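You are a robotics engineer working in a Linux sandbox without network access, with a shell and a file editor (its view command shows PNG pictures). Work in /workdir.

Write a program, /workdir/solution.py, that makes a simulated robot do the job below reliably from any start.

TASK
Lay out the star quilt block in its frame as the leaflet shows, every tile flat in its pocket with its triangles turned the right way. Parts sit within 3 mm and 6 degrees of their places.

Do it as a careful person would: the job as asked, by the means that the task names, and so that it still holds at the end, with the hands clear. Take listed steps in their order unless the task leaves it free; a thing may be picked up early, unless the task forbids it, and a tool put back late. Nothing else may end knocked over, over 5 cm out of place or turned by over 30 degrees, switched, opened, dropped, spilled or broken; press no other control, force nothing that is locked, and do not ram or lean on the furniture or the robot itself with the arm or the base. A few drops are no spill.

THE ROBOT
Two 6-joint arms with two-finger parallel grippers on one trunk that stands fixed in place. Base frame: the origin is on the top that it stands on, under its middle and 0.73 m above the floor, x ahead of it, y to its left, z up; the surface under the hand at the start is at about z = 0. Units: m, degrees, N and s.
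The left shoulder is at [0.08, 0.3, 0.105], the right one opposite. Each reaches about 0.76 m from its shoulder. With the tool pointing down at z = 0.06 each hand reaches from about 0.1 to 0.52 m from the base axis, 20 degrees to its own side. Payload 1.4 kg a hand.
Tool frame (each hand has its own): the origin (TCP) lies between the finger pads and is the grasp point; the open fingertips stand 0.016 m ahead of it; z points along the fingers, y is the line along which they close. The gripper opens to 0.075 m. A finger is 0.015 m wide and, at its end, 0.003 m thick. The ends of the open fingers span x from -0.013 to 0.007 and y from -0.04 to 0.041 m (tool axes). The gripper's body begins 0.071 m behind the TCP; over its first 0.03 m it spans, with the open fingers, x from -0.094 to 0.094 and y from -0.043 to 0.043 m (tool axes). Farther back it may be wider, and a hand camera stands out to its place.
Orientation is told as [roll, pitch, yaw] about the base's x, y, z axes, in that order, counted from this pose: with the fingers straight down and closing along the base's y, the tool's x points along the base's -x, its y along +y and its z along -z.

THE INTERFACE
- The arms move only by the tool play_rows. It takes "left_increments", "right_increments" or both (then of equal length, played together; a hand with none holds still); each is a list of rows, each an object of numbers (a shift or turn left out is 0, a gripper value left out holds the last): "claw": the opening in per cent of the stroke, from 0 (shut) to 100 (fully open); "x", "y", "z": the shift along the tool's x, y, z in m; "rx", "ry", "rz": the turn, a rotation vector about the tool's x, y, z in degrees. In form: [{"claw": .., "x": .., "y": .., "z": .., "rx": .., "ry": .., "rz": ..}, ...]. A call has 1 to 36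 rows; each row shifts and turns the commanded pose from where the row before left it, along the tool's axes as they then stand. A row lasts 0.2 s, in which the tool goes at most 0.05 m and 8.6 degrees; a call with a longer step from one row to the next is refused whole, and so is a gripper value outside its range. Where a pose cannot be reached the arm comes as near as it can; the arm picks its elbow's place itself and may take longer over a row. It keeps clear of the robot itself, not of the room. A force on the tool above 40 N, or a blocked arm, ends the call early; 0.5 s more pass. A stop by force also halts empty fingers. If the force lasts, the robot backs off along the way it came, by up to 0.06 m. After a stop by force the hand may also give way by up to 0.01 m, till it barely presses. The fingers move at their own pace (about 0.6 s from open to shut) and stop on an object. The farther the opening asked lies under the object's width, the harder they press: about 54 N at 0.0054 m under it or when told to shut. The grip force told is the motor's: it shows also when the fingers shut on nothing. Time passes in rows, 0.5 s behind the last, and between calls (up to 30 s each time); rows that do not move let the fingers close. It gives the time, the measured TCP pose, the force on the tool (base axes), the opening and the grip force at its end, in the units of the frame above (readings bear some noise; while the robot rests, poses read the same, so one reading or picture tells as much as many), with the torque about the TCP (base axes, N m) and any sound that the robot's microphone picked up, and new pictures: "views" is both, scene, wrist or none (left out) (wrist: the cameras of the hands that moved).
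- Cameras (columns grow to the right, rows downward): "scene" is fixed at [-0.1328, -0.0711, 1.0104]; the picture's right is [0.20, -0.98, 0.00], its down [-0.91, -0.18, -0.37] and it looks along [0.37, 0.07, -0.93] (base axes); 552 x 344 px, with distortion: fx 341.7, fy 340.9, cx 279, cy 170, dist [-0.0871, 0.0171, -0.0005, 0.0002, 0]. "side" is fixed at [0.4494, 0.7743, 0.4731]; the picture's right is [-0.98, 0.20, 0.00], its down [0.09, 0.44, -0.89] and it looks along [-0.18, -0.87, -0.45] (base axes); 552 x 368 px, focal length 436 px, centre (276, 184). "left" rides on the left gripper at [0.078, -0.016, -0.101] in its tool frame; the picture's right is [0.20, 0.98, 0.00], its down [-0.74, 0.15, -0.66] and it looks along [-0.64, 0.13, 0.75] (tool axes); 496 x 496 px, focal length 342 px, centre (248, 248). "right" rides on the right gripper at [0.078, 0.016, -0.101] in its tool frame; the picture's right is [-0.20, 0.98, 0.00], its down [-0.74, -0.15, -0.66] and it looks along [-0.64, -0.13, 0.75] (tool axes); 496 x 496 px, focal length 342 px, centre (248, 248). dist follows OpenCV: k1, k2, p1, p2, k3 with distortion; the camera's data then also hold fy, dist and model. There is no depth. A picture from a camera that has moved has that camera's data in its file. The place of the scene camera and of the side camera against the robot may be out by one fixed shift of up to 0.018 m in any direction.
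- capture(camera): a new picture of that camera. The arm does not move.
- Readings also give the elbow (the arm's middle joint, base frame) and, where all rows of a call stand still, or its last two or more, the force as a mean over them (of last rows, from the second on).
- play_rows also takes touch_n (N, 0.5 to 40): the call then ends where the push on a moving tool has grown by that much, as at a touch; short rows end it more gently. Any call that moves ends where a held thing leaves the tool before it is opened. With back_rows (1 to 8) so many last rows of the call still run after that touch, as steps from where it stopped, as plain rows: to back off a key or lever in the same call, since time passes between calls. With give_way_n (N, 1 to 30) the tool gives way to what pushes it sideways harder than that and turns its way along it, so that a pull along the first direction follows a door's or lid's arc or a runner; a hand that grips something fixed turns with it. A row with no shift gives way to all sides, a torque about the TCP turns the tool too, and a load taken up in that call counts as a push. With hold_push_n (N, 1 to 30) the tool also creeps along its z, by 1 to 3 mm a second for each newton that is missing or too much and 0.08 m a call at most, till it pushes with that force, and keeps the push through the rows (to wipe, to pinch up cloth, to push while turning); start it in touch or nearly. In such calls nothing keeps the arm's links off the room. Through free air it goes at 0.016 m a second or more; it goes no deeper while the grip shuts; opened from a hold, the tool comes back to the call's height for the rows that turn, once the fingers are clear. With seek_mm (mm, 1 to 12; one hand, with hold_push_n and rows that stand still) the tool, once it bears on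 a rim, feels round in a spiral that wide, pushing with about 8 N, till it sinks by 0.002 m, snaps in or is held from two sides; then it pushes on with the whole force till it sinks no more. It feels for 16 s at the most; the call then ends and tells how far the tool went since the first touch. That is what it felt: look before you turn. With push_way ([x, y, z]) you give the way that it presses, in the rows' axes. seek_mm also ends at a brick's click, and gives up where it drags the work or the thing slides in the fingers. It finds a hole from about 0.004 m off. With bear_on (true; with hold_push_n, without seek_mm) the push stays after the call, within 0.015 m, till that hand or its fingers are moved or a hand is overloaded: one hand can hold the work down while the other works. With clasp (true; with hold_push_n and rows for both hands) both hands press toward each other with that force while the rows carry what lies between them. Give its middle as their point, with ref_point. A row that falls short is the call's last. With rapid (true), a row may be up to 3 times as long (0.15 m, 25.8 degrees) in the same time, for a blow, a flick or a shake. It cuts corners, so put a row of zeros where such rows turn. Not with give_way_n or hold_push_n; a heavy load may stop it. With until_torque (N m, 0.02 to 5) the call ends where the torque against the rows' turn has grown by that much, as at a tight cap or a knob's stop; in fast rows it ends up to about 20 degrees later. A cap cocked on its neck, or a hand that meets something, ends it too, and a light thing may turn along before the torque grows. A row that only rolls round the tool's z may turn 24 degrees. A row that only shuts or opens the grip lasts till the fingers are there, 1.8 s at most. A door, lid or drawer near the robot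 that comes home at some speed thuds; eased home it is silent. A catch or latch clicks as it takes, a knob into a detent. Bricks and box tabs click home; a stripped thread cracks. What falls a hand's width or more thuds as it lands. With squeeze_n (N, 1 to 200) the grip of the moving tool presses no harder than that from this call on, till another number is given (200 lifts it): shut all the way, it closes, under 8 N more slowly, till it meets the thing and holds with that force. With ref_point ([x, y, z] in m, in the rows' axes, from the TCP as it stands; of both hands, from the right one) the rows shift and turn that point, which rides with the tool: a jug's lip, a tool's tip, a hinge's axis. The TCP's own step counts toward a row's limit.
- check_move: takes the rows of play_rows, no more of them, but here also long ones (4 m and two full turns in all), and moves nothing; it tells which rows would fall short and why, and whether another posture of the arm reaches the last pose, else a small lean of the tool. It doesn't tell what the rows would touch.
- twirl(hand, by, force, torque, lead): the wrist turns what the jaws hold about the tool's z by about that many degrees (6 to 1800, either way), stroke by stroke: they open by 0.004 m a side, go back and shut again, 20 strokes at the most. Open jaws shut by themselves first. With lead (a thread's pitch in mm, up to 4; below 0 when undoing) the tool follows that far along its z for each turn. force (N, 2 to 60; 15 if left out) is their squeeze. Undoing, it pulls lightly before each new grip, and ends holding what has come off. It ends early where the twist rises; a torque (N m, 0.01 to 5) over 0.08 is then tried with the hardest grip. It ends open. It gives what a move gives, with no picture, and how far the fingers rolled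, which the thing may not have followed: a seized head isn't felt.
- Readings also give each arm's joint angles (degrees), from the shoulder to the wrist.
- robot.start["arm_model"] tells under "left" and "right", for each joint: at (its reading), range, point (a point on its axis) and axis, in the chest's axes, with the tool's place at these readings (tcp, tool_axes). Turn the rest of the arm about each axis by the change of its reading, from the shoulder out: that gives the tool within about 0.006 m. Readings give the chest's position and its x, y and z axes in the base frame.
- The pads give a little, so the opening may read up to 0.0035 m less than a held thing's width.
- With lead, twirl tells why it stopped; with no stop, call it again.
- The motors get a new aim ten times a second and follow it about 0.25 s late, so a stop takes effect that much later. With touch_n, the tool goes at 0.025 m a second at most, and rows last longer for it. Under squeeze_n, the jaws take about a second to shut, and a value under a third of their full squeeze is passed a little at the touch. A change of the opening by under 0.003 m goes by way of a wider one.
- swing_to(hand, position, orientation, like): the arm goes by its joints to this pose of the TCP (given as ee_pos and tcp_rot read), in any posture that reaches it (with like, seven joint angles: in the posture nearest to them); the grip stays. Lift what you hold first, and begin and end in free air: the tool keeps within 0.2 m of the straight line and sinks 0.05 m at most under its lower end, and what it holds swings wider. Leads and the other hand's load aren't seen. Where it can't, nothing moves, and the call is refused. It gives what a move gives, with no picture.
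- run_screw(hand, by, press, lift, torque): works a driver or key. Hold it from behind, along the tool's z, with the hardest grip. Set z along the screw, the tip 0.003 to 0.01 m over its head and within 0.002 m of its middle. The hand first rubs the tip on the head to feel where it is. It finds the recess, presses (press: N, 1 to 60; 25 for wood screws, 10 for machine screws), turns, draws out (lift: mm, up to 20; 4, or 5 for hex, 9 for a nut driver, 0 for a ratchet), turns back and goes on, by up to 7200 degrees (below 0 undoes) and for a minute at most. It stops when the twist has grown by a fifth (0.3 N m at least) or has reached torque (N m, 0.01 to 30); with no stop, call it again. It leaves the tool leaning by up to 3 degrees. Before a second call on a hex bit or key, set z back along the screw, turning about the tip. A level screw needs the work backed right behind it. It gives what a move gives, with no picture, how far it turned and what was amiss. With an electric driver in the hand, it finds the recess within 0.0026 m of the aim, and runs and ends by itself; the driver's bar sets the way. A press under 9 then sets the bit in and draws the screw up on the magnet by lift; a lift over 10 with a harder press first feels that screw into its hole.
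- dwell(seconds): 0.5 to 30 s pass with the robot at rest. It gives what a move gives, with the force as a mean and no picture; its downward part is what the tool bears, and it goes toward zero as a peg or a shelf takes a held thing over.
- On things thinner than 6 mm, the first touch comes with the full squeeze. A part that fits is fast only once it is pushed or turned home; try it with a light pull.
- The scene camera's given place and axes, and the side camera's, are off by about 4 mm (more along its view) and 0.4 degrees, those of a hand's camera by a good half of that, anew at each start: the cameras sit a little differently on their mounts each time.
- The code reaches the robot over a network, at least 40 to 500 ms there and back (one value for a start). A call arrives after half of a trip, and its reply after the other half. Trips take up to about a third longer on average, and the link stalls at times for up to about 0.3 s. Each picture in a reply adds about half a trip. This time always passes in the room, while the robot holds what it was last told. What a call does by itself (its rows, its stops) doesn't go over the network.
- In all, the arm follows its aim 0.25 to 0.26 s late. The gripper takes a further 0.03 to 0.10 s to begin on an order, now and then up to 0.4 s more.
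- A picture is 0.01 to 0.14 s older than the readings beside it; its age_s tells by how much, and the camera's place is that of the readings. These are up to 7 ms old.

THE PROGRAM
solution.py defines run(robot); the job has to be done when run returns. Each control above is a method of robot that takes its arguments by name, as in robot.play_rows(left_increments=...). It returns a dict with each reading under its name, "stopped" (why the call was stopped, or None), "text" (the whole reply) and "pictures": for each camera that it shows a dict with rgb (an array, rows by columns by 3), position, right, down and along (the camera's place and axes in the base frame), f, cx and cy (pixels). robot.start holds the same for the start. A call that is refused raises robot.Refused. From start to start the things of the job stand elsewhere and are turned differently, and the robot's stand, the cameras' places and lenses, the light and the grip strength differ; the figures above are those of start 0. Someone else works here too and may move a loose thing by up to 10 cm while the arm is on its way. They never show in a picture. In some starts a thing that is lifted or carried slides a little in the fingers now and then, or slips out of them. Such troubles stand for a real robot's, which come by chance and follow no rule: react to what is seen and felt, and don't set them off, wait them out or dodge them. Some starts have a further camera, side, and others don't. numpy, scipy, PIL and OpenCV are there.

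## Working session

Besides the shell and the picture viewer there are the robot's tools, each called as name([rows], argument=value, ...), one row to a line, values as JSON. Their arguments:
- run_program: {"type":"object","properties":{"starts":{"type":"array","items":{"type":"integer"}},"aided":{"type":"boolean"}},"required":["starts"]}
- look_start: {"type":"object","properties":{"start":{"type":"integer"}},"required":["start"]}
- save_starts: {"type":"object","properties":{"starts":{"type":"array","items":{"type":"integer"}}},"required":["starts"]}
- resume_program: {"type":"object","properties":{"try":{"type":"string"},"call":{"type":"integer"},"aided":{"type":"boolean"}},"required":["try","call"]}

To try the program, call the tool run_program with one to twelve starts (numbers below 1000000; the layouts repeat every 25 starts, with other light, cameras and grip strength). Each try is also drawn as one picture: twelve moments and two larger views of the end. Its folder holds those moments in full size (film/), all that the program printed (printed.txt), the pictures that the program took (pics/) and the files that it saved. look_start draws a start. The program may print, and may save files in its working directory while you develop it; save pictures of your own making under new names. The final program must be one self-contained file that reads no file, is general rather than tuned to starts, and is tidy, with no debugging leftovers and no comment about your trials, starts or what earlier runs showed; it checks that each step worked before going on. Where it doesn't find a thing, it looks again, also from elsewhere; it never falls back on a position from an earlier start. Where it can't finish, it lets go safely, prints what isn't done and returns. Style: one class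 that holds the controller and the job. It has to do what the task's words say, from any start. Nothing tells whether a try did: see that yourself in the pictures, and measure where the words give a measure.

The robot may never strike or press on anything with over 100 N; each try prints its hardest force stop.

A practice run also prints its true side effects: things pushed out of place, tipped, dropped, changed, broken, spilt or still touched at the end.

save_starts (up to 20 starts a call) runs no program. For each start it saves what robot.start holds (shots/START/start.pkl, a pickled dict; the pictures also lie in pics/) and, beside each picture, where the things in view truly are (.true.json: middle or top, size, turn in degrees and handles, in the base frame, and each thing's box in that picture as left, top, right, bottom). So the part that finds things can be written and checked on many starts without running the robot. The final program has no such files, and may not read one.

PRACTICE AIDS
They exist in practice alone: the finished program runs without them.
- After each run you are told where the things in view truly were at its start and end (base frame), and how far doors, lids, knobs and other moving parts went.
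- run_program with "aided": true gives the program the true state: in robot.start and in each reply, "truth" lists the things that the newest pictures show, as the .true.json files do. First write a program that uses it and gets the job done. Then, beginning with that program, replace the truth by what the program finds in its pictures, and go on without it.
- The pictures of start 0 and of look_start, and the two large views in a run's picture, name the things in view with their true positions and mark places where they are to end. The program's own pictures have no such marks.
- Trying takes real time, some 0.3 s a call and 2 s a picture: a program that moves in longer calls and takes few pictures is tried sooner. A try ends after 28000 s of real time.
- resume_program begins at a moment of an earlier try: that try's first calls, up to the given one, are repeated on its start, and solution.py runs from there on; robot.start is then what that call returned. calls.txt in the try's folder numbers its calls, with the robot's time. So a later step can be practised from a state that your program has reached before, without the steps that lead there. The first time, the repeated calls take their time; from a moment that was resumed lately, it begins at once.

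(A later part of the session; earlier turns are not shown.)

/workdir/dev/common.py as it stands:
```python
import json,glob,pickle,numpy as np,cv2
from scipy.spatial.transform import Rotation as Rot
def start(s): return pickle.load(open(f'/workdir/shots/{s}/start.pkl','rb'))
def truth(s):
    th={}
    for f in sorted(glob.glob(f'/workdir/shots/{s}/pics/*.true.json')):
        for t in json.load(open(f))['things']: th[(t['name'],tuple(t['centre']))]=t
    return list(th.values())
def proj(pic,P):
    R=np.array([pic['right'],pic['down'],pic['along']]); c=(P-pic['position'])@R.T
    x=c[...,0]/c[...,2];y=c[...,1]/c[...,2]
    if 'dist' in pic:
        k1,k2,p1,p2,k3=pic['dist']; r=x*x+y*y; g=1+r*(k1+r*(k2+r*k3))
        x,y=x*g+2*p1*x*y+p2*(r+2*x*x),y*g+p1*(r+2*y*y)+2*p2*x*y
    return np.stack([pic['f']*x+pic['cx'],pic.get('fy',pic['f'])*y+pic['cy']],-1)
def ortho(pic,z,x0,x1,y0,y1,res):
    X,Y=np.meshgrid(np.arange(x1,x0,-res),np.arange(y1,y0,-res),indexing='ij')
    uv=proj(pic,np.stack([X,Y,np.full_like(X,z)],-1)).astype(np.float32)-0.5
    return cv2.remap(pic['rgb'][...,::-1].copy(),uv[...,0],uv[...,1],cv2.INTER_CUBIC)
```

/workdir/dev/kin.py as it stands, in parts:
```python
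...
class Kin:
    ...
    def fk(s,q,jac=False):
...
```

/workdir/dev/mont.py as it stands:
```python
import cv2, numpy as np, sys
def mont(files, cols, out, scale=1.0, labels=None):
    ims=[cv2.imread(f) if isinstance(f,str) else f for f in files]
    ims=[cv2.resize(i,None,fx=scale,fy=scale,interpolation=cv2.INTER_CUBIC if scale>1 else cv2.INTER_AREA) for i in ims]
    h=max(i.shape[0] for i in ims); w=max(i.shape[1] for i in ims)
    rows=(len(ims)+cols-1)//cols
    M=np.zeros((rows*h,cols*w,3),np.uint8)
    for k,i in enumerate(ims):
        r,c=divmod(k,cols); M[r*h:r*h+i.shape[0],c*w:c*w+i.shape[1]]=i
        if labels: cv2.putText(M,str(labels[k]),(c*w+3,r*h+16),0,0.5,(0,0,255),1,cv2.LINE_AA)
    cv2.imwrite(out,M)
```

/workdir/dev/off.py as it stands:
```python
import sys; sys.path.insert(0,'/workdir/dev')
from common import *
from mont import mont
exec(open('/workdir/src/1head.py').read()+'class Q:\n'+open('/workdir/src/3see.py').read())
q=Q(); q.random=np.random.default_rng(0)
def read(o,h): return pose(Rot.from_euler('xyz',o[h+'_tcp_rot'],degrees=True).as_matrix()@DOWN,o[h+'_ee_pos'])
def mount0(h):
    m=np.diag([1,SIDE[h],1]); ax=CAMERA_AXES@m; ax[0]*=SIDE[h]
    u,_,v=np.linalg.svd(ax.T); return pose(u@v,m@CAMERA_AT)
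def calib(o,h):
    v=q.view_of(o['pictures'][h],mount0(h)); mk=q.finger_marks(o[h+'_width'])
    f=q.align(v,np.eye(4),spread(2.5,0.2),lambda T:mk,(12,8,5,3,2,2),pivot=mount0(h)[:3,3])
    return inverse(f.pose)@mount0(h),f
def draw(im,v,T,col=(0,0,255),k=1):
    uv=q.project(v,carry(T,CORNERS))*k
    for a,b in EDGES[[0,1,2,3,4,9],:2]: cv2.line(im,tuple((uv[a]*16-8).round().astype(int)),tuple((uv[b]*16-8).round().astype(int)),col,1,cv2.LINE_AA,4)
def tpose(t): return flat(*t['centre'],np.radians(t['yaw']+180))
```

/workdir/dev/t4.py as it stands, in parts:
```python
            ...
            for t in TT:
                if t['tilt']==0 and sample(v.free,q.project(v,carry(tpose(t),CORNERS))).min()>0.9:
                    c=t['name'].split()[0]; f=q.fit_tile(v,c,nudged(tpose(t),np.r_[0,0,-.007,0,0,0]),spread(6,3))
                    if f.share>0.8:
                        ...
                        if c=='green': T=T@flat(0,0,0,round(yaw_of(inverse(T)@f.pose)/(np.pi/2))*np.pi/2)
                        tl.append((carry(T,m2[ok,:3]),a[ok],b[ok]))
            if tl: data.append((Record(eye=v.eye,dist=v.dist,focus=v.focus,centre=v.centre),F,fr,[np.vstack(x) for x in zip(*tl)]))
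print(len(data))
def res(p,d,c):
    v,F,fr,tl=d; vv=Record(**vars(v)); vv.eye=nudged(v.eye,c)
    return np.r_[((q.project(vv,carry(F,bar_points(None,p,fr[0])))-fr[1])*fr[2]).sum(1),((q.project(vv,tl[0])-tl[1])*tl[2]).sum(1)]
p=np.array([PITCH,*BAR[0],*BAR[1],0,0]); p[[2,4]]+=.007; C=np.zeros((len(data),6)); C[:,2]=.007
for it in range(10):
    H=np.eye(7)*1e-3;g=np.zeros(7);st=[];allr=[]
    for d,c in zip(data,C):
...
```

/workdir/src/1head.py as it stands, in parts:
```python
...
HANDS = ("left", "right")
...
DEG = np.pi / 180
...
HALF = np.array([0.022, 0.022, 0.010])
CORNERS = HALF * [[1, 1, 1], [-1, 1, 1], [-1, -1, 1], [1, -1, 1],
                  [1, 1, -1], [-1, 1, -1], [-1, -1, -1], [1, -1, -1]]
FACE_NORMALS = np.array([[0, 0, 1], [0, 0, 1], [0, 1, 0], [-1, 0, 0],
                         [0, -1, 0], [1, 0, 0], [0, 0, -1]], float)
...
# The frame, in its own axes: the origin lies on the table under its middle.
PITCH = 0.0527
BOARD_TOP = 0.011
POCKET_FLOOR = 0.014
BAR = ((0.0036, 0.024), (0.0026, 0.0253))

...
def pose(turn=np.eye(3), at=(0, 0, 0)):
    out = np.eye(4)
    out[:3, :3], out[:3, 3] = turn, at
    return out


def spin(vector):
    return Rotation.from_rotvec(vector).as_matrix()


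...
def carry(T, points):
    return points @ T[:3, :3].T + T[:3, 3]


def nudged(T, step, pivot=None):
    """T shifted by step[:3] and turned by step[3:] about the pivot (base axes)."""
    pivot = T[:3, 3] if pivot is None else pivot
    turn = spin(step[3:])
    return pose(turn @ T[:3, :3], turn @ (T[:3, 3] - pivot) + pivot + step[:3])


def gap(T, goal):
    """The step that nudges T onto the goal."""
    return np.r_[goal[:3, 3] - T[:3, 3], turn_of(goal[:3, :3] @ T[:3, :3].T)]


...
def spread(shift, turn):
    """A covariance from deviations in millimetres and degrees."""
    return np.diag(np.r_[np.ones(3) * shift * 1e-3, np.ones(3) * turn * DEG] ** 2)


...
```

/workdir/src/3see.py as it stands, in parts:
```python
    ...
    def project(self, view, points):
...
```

View /workdir/view/a.png

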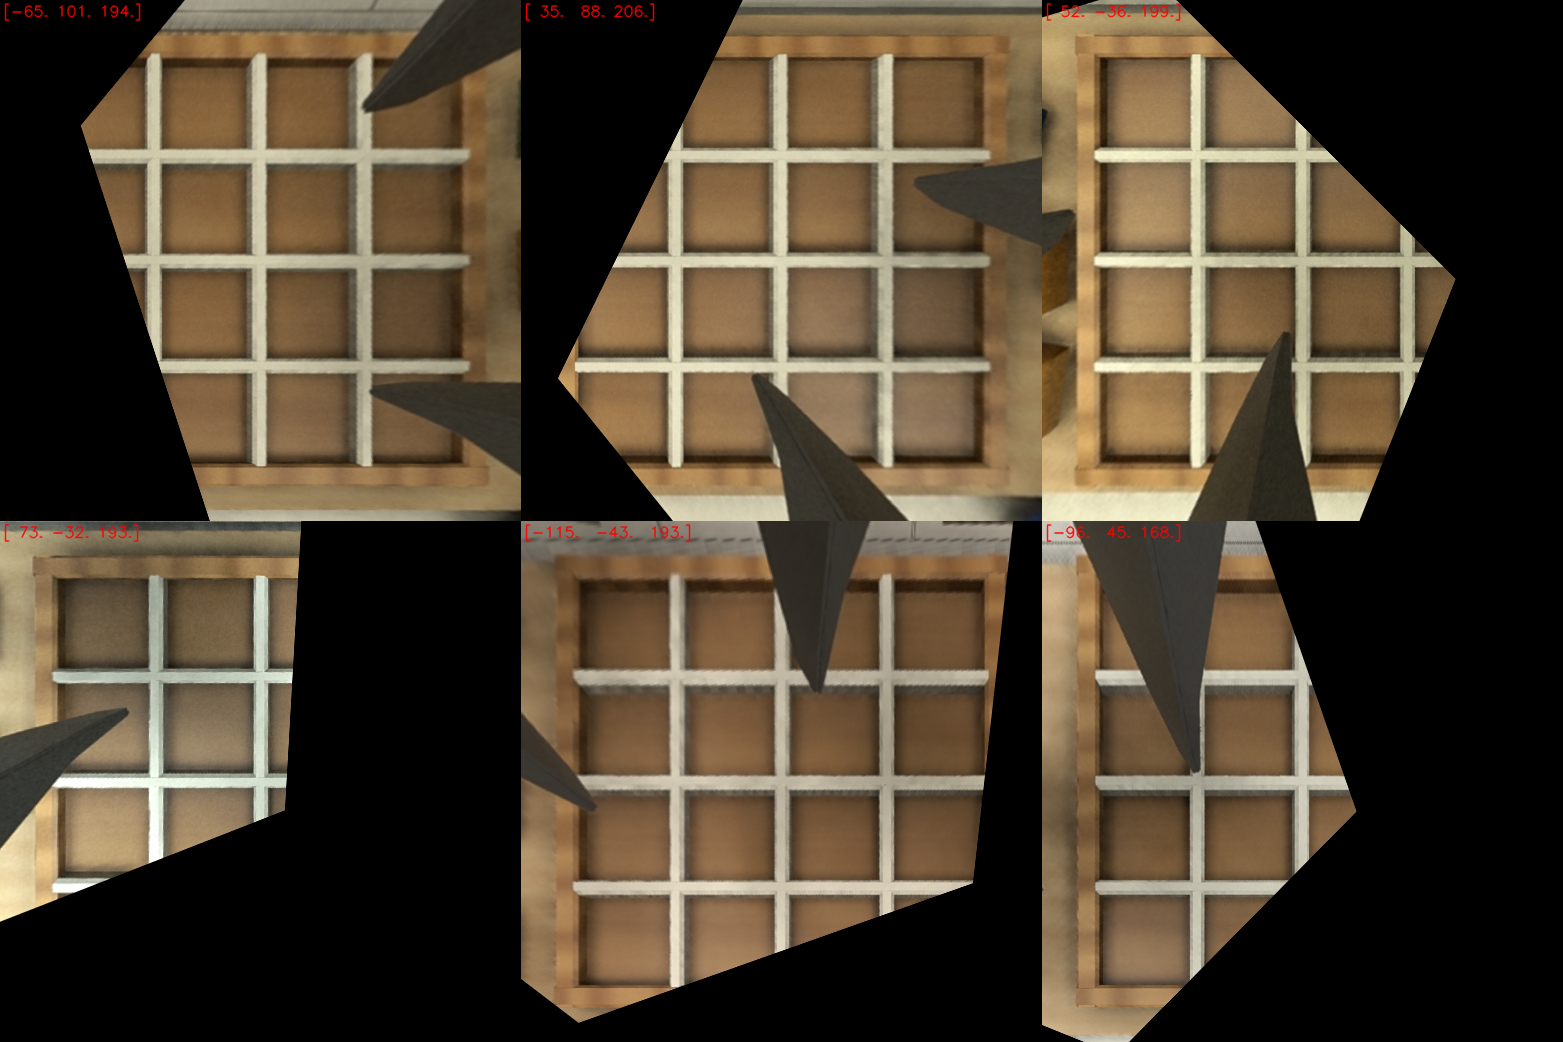

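```bash
cd /workdir/dev; python - <<'E'
s=open('t4.py').read()
s=s.replace("nudged(tpose(t),np.r_[0,0,-.007,0,0,0])","tpose(t)")
s=s.replace("tl.append((carry(T,m2[ok,:3]),a[ok],b[ok]))","pp=m2[ok,:3]; top=pp[:,2:]>.0099; edge=(np.abs(pp)>.0219)*np.sign(pp); tl.append((carry(T,pp),a[ok],b[ok],(edge*top)@T[:3,:3].T,top*[0,0,1.],(edge*~top)@T[:3,:3].T,(pp[:,2:]<-.0099)*[0,0,1.]))")
s=s.replace("q.project(vv,tl[0])","q.project(vv,tl[0]+p[7]*tl[3]+p[8]*tl[4]+p[9]*tl[5]+p[10]*tl[6])")
s=s.replace("0,0]); p[[2,4]]+=.007; C=np.zeros((len(data),6)); C[:,2]=.007","0,0,0,0,0,0]); C=np.zeros((len(data),6))").replace("np.eye(7)*1e-3","np.diag([1e-3]*8+[1e12,1e-3,1e-3])").replace("(7)","(11)").replace("range(10)","range(7)")
s=s.replace("print(len(data))","print(len(data)); np.set_printoptions(suppress=True,linewidth=150)")
open('t4b.py','w').write(s)
E
python t4b.py
```

```text
97
[52.56  3.6  24.43  2.69 25.61  0.05 -0.04 -0.14 -0.   -0.42  0.91] 0.2
[52.56  3.6  24.44  2.68 25.63  0.05 -0.04 -0.15 -0.   -0.43  0.94] 0.155
[52.56  3.6  24.44  2.68 25.63  0.05 -0.04 -0.15 -0.   -0.43  0.95] 0.154
[52.55  3.61 24.49  2.67 25.68  0.07 -0.06 -0.14 -0.   -0.42  0.98] 0.154
[52.55  3.61 24.51  2.66 25.7   0.07 -0.06 -0.14 -0.   -0.42  0.99] 0.147
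[52.55  3.61 24.51  2.66 25.7   0.07 -0.06 -0.14 -0.   -0.42  1.  ] 0.146
[52.55  3.61 24.51  2.66 25.7   0.07 -0.06 -0.14 -0.   -0.42  1.  ] 0.146
sd [0.006 0.001 0.016 0.074 0.081 0.007 0.011 0.004 0.    0.004 0.009]
```

```bash
cd /workdir/dev; python - <<'E'
import re
p='/workdir/src/1head.py'; s=open(p).read()
s=s.replace("PITCH = 0.0527","PITCH = 0.0525").replace("BAR = ((0.0036, 0.024), (0.0026, 0.0253))","BAR = ((0.0036, 0.0246), (0.0026, 0.0258))")
s=s.replace("""CORNERS = HALF * [[1, 1, 1], [-1, 1, 1], [-1, -1, 1], [1, -1, 1],
                  [1, 1, -1], [-1, 1, -1], [-1, -1, -1], [1, -1, -1]]
""","""SQUARE = np.array([[1, 1, 1], [-1, 1, 1], [-1, -1, 1], [1, -1, 1]])
CORNERS = np.vstack([SQUARE * [0.02186, 0.02186, 0.010], SQUARE * [0.0216, 0.0216, -0.009]])
""")
open(p,'w').write(s)
E
python t3.py; cat > t6.py <<'E'
from off import *
from kin import Kin
import matplotlib; 
E
python -c "import matplotlib; print(matplotlib.__version__)"
cat > t6.py <<'E'
from off import *
from kin import Kin
np.set_printoptions(suppress=True,linewidth=170,precision=2)
for s in (0,15):
    L=pickle.load(open(f'/workdir/runs/005_start{s}/log.pkl','rb')); st=L[0][2]
    for h in HANDS[1:]:
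        K=Kin(st['arm_model'][h],np.array(st['chest position'])); cmd=read(st,h); idx=[0,1,3,4,5,6]
        qp=np.radians(np.array(st[h+'_joint angles'])[idx])
        for n,k,o in L[1:]:
            if h+'_increments' not in k: continue
            for r in k[h+'_increments']:
                last=cmd; cmd=cmd@pose(spin(np.radians([r['rx'],r['ry'],r['rz']])),[r['x'],r['y'],r['z']])
            qr=np.radians(np.array(o[h+'_joint angles'])[idx]); T=read(o,h)
            p,R,J,_=K.fk(qr,True)
            e=np.linalg.solve(J,gap(cmd,T)); d=np.linalg.solve(J,gap(last,cmd))
            print(len(k[h+'_increments']),'last step',np.degrees(d),'read-cmd',np.degrees(e),'fk',(gap(pose(R,p),T)*np.r_[[1000]*3,[1/DEG]*3]).round(1))
E
python t6.py
```

```text
0 left 18 [-0.2  2.8 -1.3  0.8  0.2  0.6] [1.1 0.9 0.6 0.2 0.1 0.1]
0 right 18 [ 3.1 -5.4 -0.1 -2.  -0.8 -0.5] [1.3 0.8 0.9 0.2 0.1 0.1]
2 left 17 [ -6.4 -14.3  -0.4  -1.2  -4.2  -0.1] [1.7 1.7 1.1 0.5 0.3 0.1]
2 right 18 [ 1.9 -1.8  0.3 -1.7 -1.2 -0.5] [1.  0.8 0.9 0.2 0.2 0.2]
3 left 18 [-1.3 -1.7 -0.4 -0.1 -1.  -0.6] [0.5 1.1 1.1 0.2 0.1 0.1]
3 right 18 [-1.3 -1.4 -5.3 -0.7  0.  -0.3] [1.  0.7 2.3 0.3 0.1 0.2]
15 left 18 [ 0.1  8.7 -5.7  0.6  3.3 -1.9] [1.8 1.5 2.3 0.7 0.2 0.3]
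15 right 15 [  3.5 -13.8  -3.3  -2.2   4.2  -1.8] [1.3 2.  2.1 0.5 0.2 0.3]
1 left 18 [ 0.5  4.  -2.6  0.8  1.1  2.4] [1.  0.7 0.6 0.1 0.1 0.1]
1 right 18 [-0.8  2.1  1.8 -0.  -1.9 -0.6] [0.8 0.9 0.8 0.2 0.2 0.2]
23 left 18 [-0.6  8.5 -7.4  1.6  1.1  2.7] [1.3 1.8 2.2 0.2 0.6 0.2]
23 right 16 [ 3.5 -8.6 -3.4 -2.5  0.4 -1.5] [1.3 1.4 1.  0.1 0.2 0.1]
206 mean [ 0.2  -0.04 -0.36  0.22  0.68 -0.07] sd [ 0.52  1.68  1.02 13.12  7.54  7.58] scale y [4.83147907e-03 4.83376774e-05] x [0.0023597  0.00015128]
4 last step [-0.09 -5.73  5.91 -0.58  0.08 -0.12] read-cmd [ 0.16  0.26  0.03  0.01 -0.    0.26] fk [ 0.1  0.   0.2  0.  -0.1 -0.1]
12 last step [ 2.46  6.14 -9.29  2.96  0.07  1.22] read-cmd [-0.13 -0.6   0.79 -0.72 -0.27  0.02] fk [-0.5  0.3  0.5  0.   0.   0.1]
1 last step [-0.41  0.7  -1.16  0.46 -0.02 -0.41] read-cmd [ 0.41 -0.34  0.52 -0.39 -0.01  0.16] fk [ 0.3  0.4  0.5  0.1 -0.1  0. ]
1 last step [ 0.73  0.22 -0.37  0.14  0.03  0.72] read-cmd [-0.06 -0.41  0.34 -0.42 -0.05 -0.01] fk [-0.3  0.4 -0.  -0.   0.   0. ]
1 last step [-0.31 -0.83  3.19 -2.37 -0.01 -0.31] read-cmd [ 0.15  0.43  0.29 -0.07 -0.05  0.22] fk [-0.3  0.4  0.1  0.  -0.   0. ]
18 last step [ 0.23 -1.27  1.82 -0.47  0.15 -6.45] read-cmd [-0.1   0.41 -0.08  0.08 -0.04  0.3 ] fk [-0.3  0.5 -0.  -0.   0.   0. ]
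7 last step [-0.5   3.13 -5.75  0.88  0.68  5.35] read-cmd [ 0.09 -0.69  1.03 -0.73 -0.21 -0.09] fk [ 0.3 -0.1 -0.2 -0.  -0.  -0. ]
6 last step [ 0.32 -5.17  5.3   0.28 -0.23  5.17] read-cmd [-0.27 -0.26  0.57 -0.12 -0.   -0.3 ] fk [-0.2  0.   0.1 -0.1  0.1  0. ]
1 last step [-0.56  0.47 -0.58  0.11 -0.1  -0.55] read-cmd [-0.06 -0.63  0.99 -0.28  0.14 -0.  ] fk [ 0.2  0.3 -0.1 -0.1 -0.1 -0. ]
1 last step [ 0.9   0.31 -0.38  0.08  0.17  0.89] read-cmd [-0.13 -0.92  0.92 -0.31  0.07 -0.16] fk [-0.3  0.1  0.2 -0.  -0.  -0. ]
1 last step [-0.34 -0.71  2.7  -1.99 -0.06 -0.34] read-cmd [-0.16 -0.24  0.29  0.05 -0.06 -0.01] fk [-0.   0.1 -0.1 -0.   0.   0. ]
16 last step [ 0.14 -0.28  0.55 -0.31  0.04  6.91] read-cmd [-0.    0.36 -0.44  0.33  0.07  0.12] fk [-0.1  0.2  0.3  0.  -0.  -0. ]
18 last step [ 1.05 -0.67  1.36 -0.61  0.25 -5.83] read-cmd [-0.19  0.16  0.14  0.07 -0.07  0.19] fk [-0.4  0.1  0.2 -0.  -0.  -0. ]
10 last step [-0.73  0.17 -0.42  0.32  0.07 -7.37] read-cmd [ 0.08 -0.24 -0.    0.02 -0.05  0.35] fk [ 0.3  0.2 -0.2 -0.1 -0.   0. ]
1 last step [-0.51  0.47 -0.67  0.19 -0.08 -0.5 ] read-cmd [ 0.21 -0.22  0.23 -0.22 -0.03  0.48] fk [-0.1  0.3  0.3  0.1 -0.   0. ]
1 last step [ 0.8   0.35 -0.5   0.16  0.13  0.79] read-cmd [-0.04 -0.3   0.13 -0.15 -0.08  0.13] fk [-0.5  0.4 -0.3 -0.   0.1  0.1]
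1 last step [-0.3  -0.65  2.76 -2.11 -0.04 -0.29] read-cmd [ 0.1   0.37 -0.28  0.4   0.01  0.36] fk [-0.5  0.8 -0.2 -0.   0.   0.1]
5 last step [ 1.54  1.71 -2.8   0.6   0.16  7.55] read-cmd [-0.08 -0.51  0.78 -0.51  0.12 -0.36] fk [ 0.3  0.4  0.1  0.1 -0.  -0. ]
6 last step [-3.77  1.76 -3.91  2.51 -0.04  2.77] read-cmd [ 0.33 -0.17  0.25 -0.55  0.21  0.12] fk [ 0.3 -0.4 -0.3 -0.  -0.  -0. ]
12 last step [-4.94 -1.76  1.85  0.75 -0.1   1.5 ] read-cmd [ 0.47 -0.14 -0.05  0.34  0.28  0.07] fk [ 0.2  0.2  0.3  0.  -0.   0. ]
7 last step [-7.69  1.55 -1.26 -0.29 -0.   -1.98] read-cmd [ 0.17 -0.73  0.77 -0.23  0.    0.47] fk [ 0.   0.1  0.2 -0.1 -0.1 -0.1]
4 last step [-0.17 -5.73  5.74 -0.38  0.07 -0.14] read-cmd [-0.2   0.17 -0.09  0.31 -0.2  -0.3 ] fk [ 0.4 -0.1  0.  -0.  -0.   0. ]
10 last step [ 3.03  4.95 -6.4   1.22  0.09  1.97] read-cmd [-0.12 -0.26 -0.    0.1  -0.31 -0.12] fk [-0.2  0.1 -0.1  0.   0.1  0. ]
1 last step [-0.42  0.64 -0.97  0.33 -0.02 -0.42] read-cmd [ 0.05 -0.25  0.12 -0.12 -0.23  0.14] fk [ 0.3 -0.1 -0.2  0.  -0.  -0.1]
1 last step [ 0.8   0.07 -0.11  0.03  0.03  0.8 ] read-cmd [-0.2  -0.26  0.14 -0.04 -0.31 -0.2 ] fk [-0.1  0.1  0.1  0.1 -0.   0.1]
1 last step [-0.38 -0.48  2.56 -2.07 -0.01 -0.38] read-cmd [-0.08  0.23 -0.31  0.42 -0.3   0.02] fk [ 0.1 -0.3 -0.1  0.   0.1  0. ]
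18 last step [ 0.26 -1.12  1.41 -0.2   0.15 -6.41] read-cmd [-0.2   0.33 -0.36  0.41 -0.14  0.21] fk [ 0.1 -0.2 -0.   0.  -0.   0. ]
7 last step [-0.45  2.   -3.31 -0.41  0.69  5.31] read-cmd [ 0.29 -0.38 -0.01  0.07 -0.17 -0.19] fk [ 0.1 -0.1 -0.2  0.1  0.   0. ]
6 last step [-0.01 -5.15  4.48  1.09 -0.23  5.08] read-cmd [ 0.32  0.29 -0.15 -0.15  0.15  0.1 ] fk [ 0.3 -0.3 -0.2 -0.1  0.1  0. ]
1 last step [-0.6   0.52 -0.56  0.04 -0.11 -0.59] read-cmd [ 0.39 -0.15  0.16 -0.13  0.2   0.47] fk [ 0.2 -0.4 -0.4 -0.1  0.  -0.1]
1 last step [ 1.03  0.2  -0.22  0.03  0.19  1.01] read-cmd [ 0.01  0.09 -0.21  0.02  0.05  0.19] fk [ 0.1  0.3 -0.1 -0.   0.   0. ]
1 last step [-0.44 -0.6   2.48 -1.88 -0.07 -0.43] read-cmd [ 0.15  0.46 -0.27  0.42  0.05  0.32] fk [ 0.4 -0.3 -0.  -0.  -0.   0. ]
16 last step [ 0.2  -0.29  0.52 -0.29  0.06  6.91] read-cmd [-0.24  0.12 -0.28  0.31 -0.02 -0.39] fk [ 0.4 -0.1 -0.3 -0.1 -0.1  0. ]
9 last step [ 0.88  3.41 -4.9   2.42  0.55 -5.55] read-cmd [-0.24 -0.84  1.04 -0.64 -0.2  -0.08] fk [ 0.1  0.1 -0.3  0.   0.   0. ]
10 last step [ 0.99 -2.93  3.65 -1.52 -0.24 -5.59] read-cmd [-0.42  0.19 -0.34  0.51  0.28 -0.17] fk [ 0.5  0.2  0.3  0.1 -0.1 -0. ]
1 last step [-0.6   0.44 -0.52  0.07 -0.1  -0.59] read-cmd [-0.14 -0.19  0.15  0.49  0.34  0.  ] fk [ 0.7 -0.1  0.1 -0.  -0.1 -0. ]
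1 last step [ 0.96  0.31 -0.37  0.07  0.17  0.94] read-cmd [-0.26 -0.41  0.11  0.44  0.31 -0.19] fk [ 0.3  0.1  0.1  0.  -0.  -0. ]
1 last step [-0.36 -0.41  2.33 -1.93 -0.06 -0.35] read-cmd [-0.18 -0.1   0.13  0.36  0.22  0.06] fk [-0.1 -0.1 -0.1  0.   0.  -0. ]
10 last step [-0.74  0.25 -0.67  0.53  0.07 -7.36] read-cmd [ 0.1  -0.4   0.02  0.14 -0.31 -0.05] fk [ 0.3 -0.2 -0.2 -0.   0.  -0. ]
5 last step [ 1.74  1.28 -1.56 -0.27  0.11  7.49] read-cmd [-0.05 -0.54 -0.02  0.76 -0.11 -0.21] fk [ 0.3 -0.4  0.   0.  -0.1 -0.1]
17 last step [-4.71  0.18 -0.44  1.01 -0.11  1.94] read-cmd [ 0.27  0.61 -0.48  0.21  0.14 -0.23] fk [ 0.3 -0.3 -0.  -0.  -0.1  0. ]
7 last step [-7.62  1.58 -1.3  -0.29  0.   -1.91] read-cmd [ 0.2  -0.02  0.01  0.1   0.4  -0.2 ] fk [ 0.3 -0.2 -0.1 -0.  -0.  -0.1]Traceback (most recent call last):
  File "<string>", line 1, in <module>
    import matplotlib; print(matplotlib.__version__)
    ^^^^^^^^^^^^^^^^^
ModuleNotFoundError: No module named 'matplotlib'
```

```bash
cd /workdir/dev; cat > t7.py <<'E'
from off import *
from kin import Kin
np.set_printoptions(suppress=True,linewidth=170,precision=2)
R=pickle.load(open('t3.pkl','rb')); U=np.r_[[1000]*3,[1/DEG]*3]
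def feats(K,qq,tool):
    p,Rm,J,P=K.fk(qq,True)
    A=J[3:].T
    # gravity lever arms
    com=[(P[1]+P[2])/2,(P[2]+P[3])/2,(P[3]+p)/2]; m=[1.0,1.0,1.2]
    sag=[]
    for j,first in ((1,0),(2,1),(3,2)):
        tq=sum(m[k]*np.cross(com[k]-P[j],[0,0,-1])@A[j] for k in range(first,3))
        sag.append(J[:,j]*tq)
    eye=np.eye(6)
    loc=np.vstack([np.zeros((3,3)),tool[:3,:3]])
    return np.column_stack([J,*sag,eye[:,:3],loc,np.vstack([tool[:3,:3],np.zeros((3,3))])])
prior=np.r_[[2*DEG]*6,[2*DEG]*3,[.001]*3,[.25*DEG]*3,[.0004]*3]
allr=[];allp=[]
for s in (0,2,3,15,1,23):
    st=start(s)
    for h in HANDS:
        K=Kin(st['arm_model'][h],np.array(st['chest position']))
        D=[r for r in R if r['s']==s and r['h']==h and r['share']>0.6]
        Ph=[feats(K,np.radians(np.array(r['q'])[[0,1,3,4,5,6]]),r['tool']) for r in D]; E=[gap(r['tool'],r['true']) for r in D]
        W=np.linalg.inv(spread(0.5,0.1)); H=np.diag(prior**-2); g=np.zeros(len(prior)); pe=[]
        for i,(a,e) in enumerate(zip(Ph,E)):
            if i: pe.append((e-a@np.linalg.solve(H,g))*U)
            H=H+a.T@W@a; g=g+a.T@W@e
        th=np.linalg.solve(H,g); res=np.array([(e-a@th)*U for a,e in zip(Ph,E)])
        print(s,h,'off',np.degrees(th[:6]),'sag',np.degrees(th[6:9]),'res',res.std(0),'pred',np.sqrt((np.array(pe)**2).mean(0)))
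        allr.append(res)
print(np.sqrt(np.diag(R[5]['cov']))*U)
print(allr[0])
E
python t7.py
```

```text
0 left off [ 0.04  0.19 -1.73  0.94  0.36  0.59] sag [0.   3.57 2.91] res [0.88 0.72 0.41 0.11 0.13 0.13] pred [1.07 0.98 0.8  0.12 0.16 0.15]
0 right off [0.43 0.09 0.45 1.23 1.89 0.72] sag [-0.16 -0.66  0.17] res [0.89 0.64 0.27 0.1  0.07 0.15] pred [1.08 1.02 0.38 0.14 0.13 0.17]
2 left off [ 1.75 -0.59  2.84 -3.66  3.16  0.7 ] sag [ 0.37 -5.23  0.19] res [1.07 0.71 1.26 0.13 0.1  0.14] pred [1.48 1.7  1.82 0.24 0.22 0.16]
2 right off [ 0.54  0.04 -0.47  0.43  2.08  0.79] sag [-0.03  1.28  1.52] res [0.7  0.69 0.36 0.13 0.09 0.14] pred [0.84 0.89 0.53 0.17 0.12 0.15]
3 left off [ 0.17 -1.68  2.83 -0.86  0.38 -0.57] sag [ 1.86 -5.    0.02] res [0.49 0.77 0.82 0.18 0.13 0.14] pred [0.59 1.12 1.88 0.26 0.17 0.16]
3 right off [ 0.04 -2.78  1.73 -0.18  0.3   0.28] sag [ 3.35 -2.58 -1.91] res [0.98 0.64 1.25 0.16 0.13 0.15] pred [1.18 0.81 1.75 0.27 0.16 0.18]
15 left off [-1.16 -1.14 -0.06  1.67 -2.94 -2.45] sag [1.83 0.95 1.14] res [0.69 0.92 0.92 0.11 0.1  0.15] pred [0.98 1.25 1.23 0.14 0.16 0.18]
15 right off [-1.16  1.8   1.35  3.06 -1.98  0.88] sag [-1.3  -2.34 -1.1 ] res [0.95 2.12 0.59 0.24 0.14 0.16] pred [1.43 3.64 1.08 0.46 0.23 0.18]
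1 left off [-0.19 -0.16 -0.11  0.97  0.    2.2 ] sag [0.27 0.69 1.02] res [0.95 0.62 0.52 0.07 0.09 0.12] pred [1.14 0.72 0.61 0.09 0.1  0.13]
1 right off [ 0.42 -0.13 -0.21 -1.22  1.03  0.89] sag [-0.76  0.73  2.05] res [0.51 0.61 0.52 0.18 0.12 0.19] pred [0.62 0.89 0.56 0.27 0.17 0.21]
23 left off [-0.62 -0.23 -3.09  0.79  0.04  2.19] sag [0.9  8.86 2.69] res [0.79 0.87 1.63 0.11 0.47 0.18] pred [1.11 1.22 2.7  0.23 0.53 0.2 ]
23 right off [-0.08  0.59  0.11  1.54  1.18  1.36] sag [-0.35  0.76  1.55] res [0.93 0.84 0.64 0.09 0.1  0.17] pred [1.17 1.41 0.95 0.12 0.14 0.2 ]
[0.61 1.33 1.46 1.37 0.78 0.28]
[[ 0.74  0.61 -0.08  0.01  0.21  0.15]
 [-0.52 -0.25  0.15  0.02  0.1  -0.11]
 [-0.28 -0.18  0.04 -0.02  0.09 -0.16]
 [ 1.02  0.41  0.33  0.03  0.05 -0.  ]
 [-0.32 -0.8   1.01 -0.06 -0.11 -0.08]
 [ 1.11  1.27 -0.32 -0.25  0.18  0.06]
 [-0.58 -1.28  0.08 -0.07 -0.07 -0.08]
 [-0.75 -0.78  0.29  0.02  0.03 -0.09]
 [-0.33 -0.68 -0.15  0.07  0.12 -0.11]
 [ 0.7   0.98  0.45  0.13  0.04  0.22]
 [ 1.48  0.64 -0.79 -0.18 -0.15  0.24]
 [-0.31 -0.98  0.12 -0.03 -0.05 -0.1 ]
 [-0.9   0.08  0.14  0.06 -0.08  0.04]
 [-1.12 -0.28 -0.11 -0.1  -0.08 -0.02]
 [-0.1   0.25 -0.74  0.1  -0.06  0.08]
 [ 0.4   0.56 -0.01 -0.   -0.03  0.14]
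 [-1.49 -0.49 -0.09  0.24 -0.37 -0.25]
 [ 1.57  0.9  -0.51  0.03  0.08  0.05]]
```

```bash
cd /workdir/dev; cat > t7b.py <<'E'
exec(open('t7.py').read().split('prior=')[0])
for b in (0.1,0.2,0.3):
  prior=np.r_[[2*DEG]*6,[3*DEG]*3,[.001]*3,[.25*DEG]*3,[.0004]*3,[1]*6]; RES=[];TH=[]
  for s in (0,2,3,15,1,23):
    st=start(s)
    for h in HANDS:
        if (s,h) in((15,'right'),(23,'left')): continue
        K=Kin(st['arm_model'][h],np.array(st['chest position']))
        D=[r for r in R if r['s']==s and r['h']==h]; Ph=[];E=[];link=None
        for r in D:
            qq=np.radians(np.array(r['q'])[[0,1,3,4,5,6]])
            if link is None: link=K.at.copy()
            link=np.clip(link,qq-b*DEG,qq+b*DEG); f=feats(K,qq,r['tool'])
            if r['share']>0.6: Ph.append(np.hstack([f,f[:,:6]*(link-qq)])); E.append(gap(r['tool'],r['true']))
        W=np.linalg.inv(spread(0.5,0.1)); H=np.diag(prior**-2)+sum(a.T@W@a for a in Ph); g=sum(a.T@W@e for a,e in zip(Ph,E))
        th=np.linalg.solve(H,g); RES+=[(e-a@th)*U for a,e in zip(Ph,E)]; TH.append(th[-6:]*b)
  print(b,np.std(RES,0),np.mean(TH,0),np.std(TH,0))
print(np.array(TH))
E
python t7b.py
```

```text
0.1 [0.47 0.47 0.69 0.12 0.09 0.08] [0.13 0.04 0.01 0.04 0.02 0.05] [0.01 0.04 0.05 0.03 0.05 0.02]
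0.2 [0.46 0.47 0.7  0.11 0.09 0.09] [0.15 0.04 0.02 0.04 0.02 0.06] [0.01 0.04 0.05 0.04 0.09 0.02]
0.3 [0.5  0.5  0.7  0.11 0.09 0.1 ] [0.15 0.04 0.02 0.04 0.02 0.06] [0.02 0.04 0.05 0.04 0.12 0.02]
[[ 0.14  0.05  0.01  0.04  0.08  0.04]
 [ 0.17  0.01 -0.03  0.01  0.1   0.04]
 [ 0.13  0.03  0.01  0.06 -0.09  0.07]
 [ 0.16  0.06  0.01  0.08 -0.03  0.07]
 [ 0.14  0.06  0.06  0.03  0.31  0.06]
 [ 0.14  0.13  0.09  0.07 -0.02  0.08]
 [ 0.13 -0.04 -0.   -0.01  0.04  0.04]
 [ 0.13  0.06  0.02  0.01 -0.16  0.03]
 [ 0.15  0.06  0.08  0.12 -0.08  0.08]
 [ 0.19 -0.01 -0.08  0.03  0.06  0.05]]
```

```bash
cd /workdir/dev; cat > t8.py <<'E'
from off import *
FY={}
for s in range(25):
    g=[t['centre'] for t in truth(s)]
    # frame y from the slot grid of unmoved tiles
    c=[(sum(min(abs(abs(p[1]-fy)-k) for k in (.168,.242,.316))<1e-3 for p in g),fy) for fy in np.round(np.arange(-.3,.31,.05),2)]
    FY[s]=max(c)[1]; print(s,len(g),max(c),'side' in start(s)['pictures'],end=' | ')
pickle.dump(FY,open('fy.pkl','wb'))
def leaf(pic,fy,x0=0.43,slope=0.6):
    z,y=np.meshgrid(np.arange(0.30,-0.02,-0.0017),np.arange(0.30,-0.30,-0.002),indexing='ij')
    uv=proj(pic,np.stack([x0+slope*z,y+fy,z],-1)).astype(np.float32)-.5
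    return cv2.remap(pic['rgb'][...,::-1].copy(),uv[...,0],uv[...,1],cv2.INTER_CUBIC)
mont([leaf(start(s)['pictures']['scene'],FY[s]) for s in range(25)],5,'../view/a.png',1.05,list(range(25)))
E
python t8.py
```

```text
0 16 (np.int64(8), np.float64(-0.0)) True | 1 16 (np.int64(6), np.float64(-0.2)) True | 2 16 (np.int64(10), np.float64(-0.1)) True | 3 16 (np.int64(6), np.float64(0.1)) True | 4 16 (np.int64(9), np.float64(-0.2)) True | 5 16 (np.int64(6), np.float64(-0.2)) True | 6 16 (np.int64(8), np.float64(-0.15)) True | 7 16 (np.int64(5), np.float64(-0.2)) True | 8 16 (np.int64(9), np.float64(0.1)) True | 9 16 (np.int64(7), np.float64(-0.1)) True | 10 16 (np.int64(5), np.float64(-0.1)) True | 11 16 (np.int64(6), np.float64(-0.1)) True | 12 16 (np.int64(1), np.float64(-0.1)) True | 13 16 (np.int64(5), np.float64(-0.0)) True | 14 16 (np.int64(8), np.float64(-0.2)) True | 15 16 (np.int64(6), np.float64(-0.05)) True | 16 16 (np.int64(6), np.float64(-0.0)) True | 17 16 (np.int64(9), np.float64(-0.1)) True | 18 16 (np.int64(5), np.float64(-0.2)) True | 19 16 (np.int64(6), np.float64(0.1)) True | 20 16 (np.int64(5), np.float64(0.1)) True | 21 16 (np.int64(7), np.float64(-0.2)) True | 22 16 (np.int64(8), np.float64(-0.1)) True | 23 16 (np.int64(6), np.float64(-0.0)) True | 24 16 (np.int64(7), np.float64(-0.2)) True | 
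```

View /workdir/view/a.png

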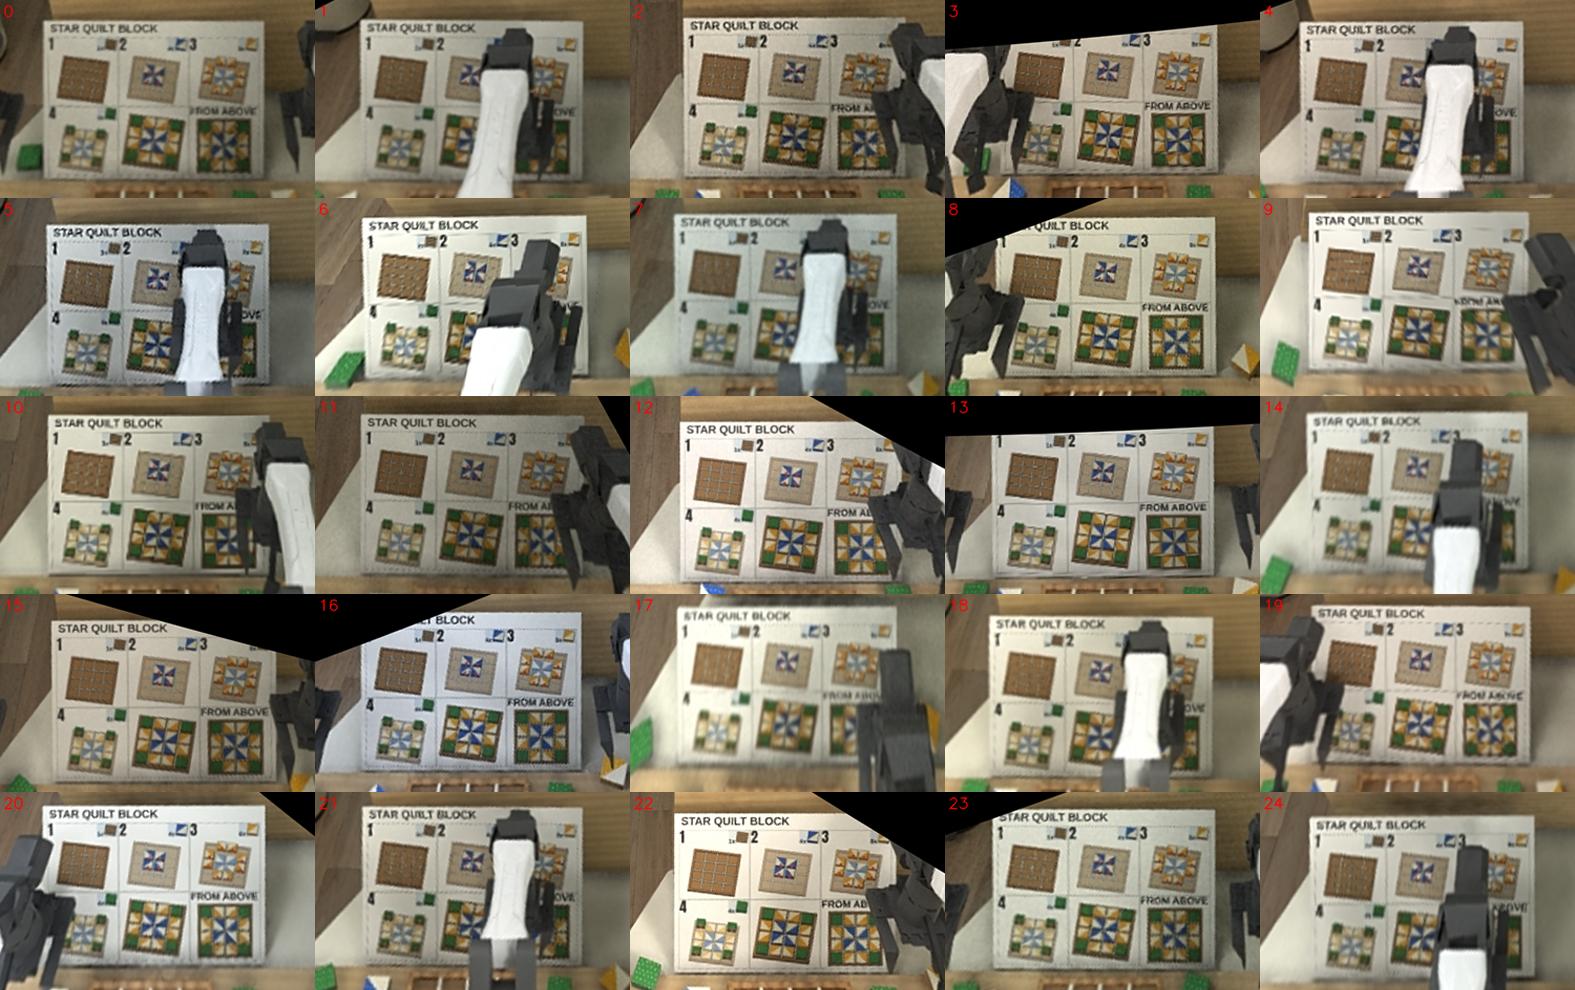

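```bash
cd /workdir/dev; cat > t8b.py <<'E'
from off import *
FY=pickle.load(open('fy.pkl','rb'))
def leaf(pic,fy,x0=0.43,slope=0.6):
    z,y=np.meshgrid(np.arange(0.125,0.0,-0.00065),np.arange(0.21,0.02-0.1,-0.00075),indexing='ij')
    uv=proj(pic,np.stack([x0+slope*z,y+fy,z],-1)).astype(np.float32)-.5
    return cv2.remap(pic['rgb'][...,::-1].copy(),uv[...,0],uv[...,1],cv2.INTER_CUBIC)
mont([leaf(start(s)['pictures']['scene'],FY[s]) for s in range(25)],4,'../view/a.png',1.0,list(range(25)))
E
python t8b.py
```

```text
(no output)
```

View /workdir/view/a.png

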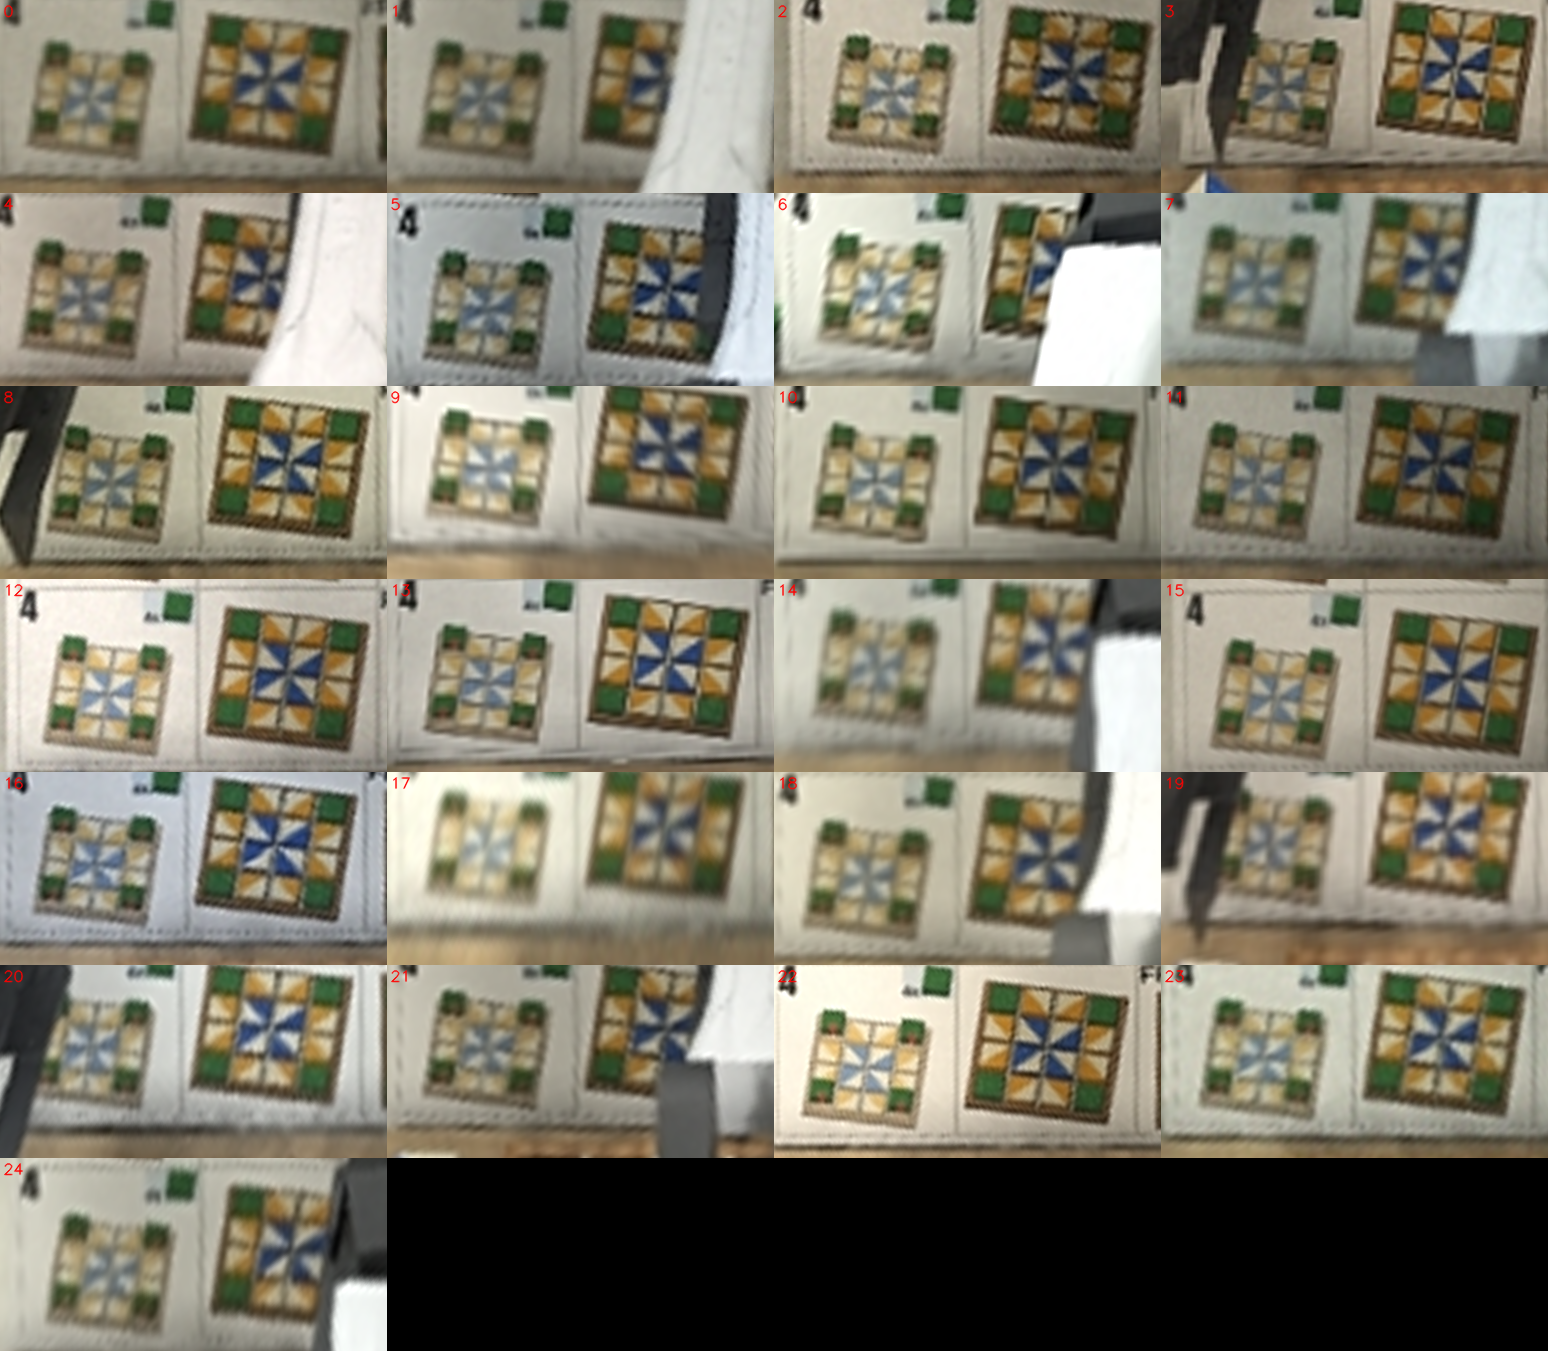

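```bash
cd /workdir/dev
cat > t8c.py <<'E'
from off import *
ims=[]
for s,h in ((1,'right'),(4,'right'),(5,'right')):
    o=start(s); pic=o['pictures'][h]; FY=pickle.load(open('fy.pkl','rb'))
    z,y=np.meshgrid(np.arange(0.16,-0.02,-0.0004),np.arange(0.0,-0.22,-0.00046),indexing='ij')
    uv=proj(pic,np.stack([.43+.6*z,y+FY[s],z],-1)).astype(np.float32)-.5
    ims.append(cv2.remap(pic['rgb'][...,::-1].copy(),uv[...,0],uv[...,1],cv2.INTER_CUBIC))
PAT=[['G','gSW','gSE','G'],['gNE','bNE','bSE','gNW'],['gSE','bNW','bSW','gSW'],['G','gNW','gNE','G']]
im=np.full((440,440,3),255,np.uint8)
for r in range(4):
    for c in range(4):
        p=PAT[r][c]; x0,y0=20+c*100,20+r*100; C={'NW':(0,0),'NE':(90,0),'SE':(90,90),'SW':(0,90)}
        cv2.rectangle(im,(x0,y0),(x0+90,y0+90),(0,128,0) if p=='G' else (200,225,235),-1)
        if p!='G':
            opp={'NW':'SE','SE':'NW','NE':'SW','SW':'NE'}[p[1:]]
            cv2.fillPoly(im,[np.array([v for k,v in C.items() if k!=opp])+[x0,y0]],(200,60,20) if p[0]=='b' else (20,160,230))
mont(ims[:2]+[im],3,'../view/a.png')
E
python t8c.py
```

```text
(no output)
```

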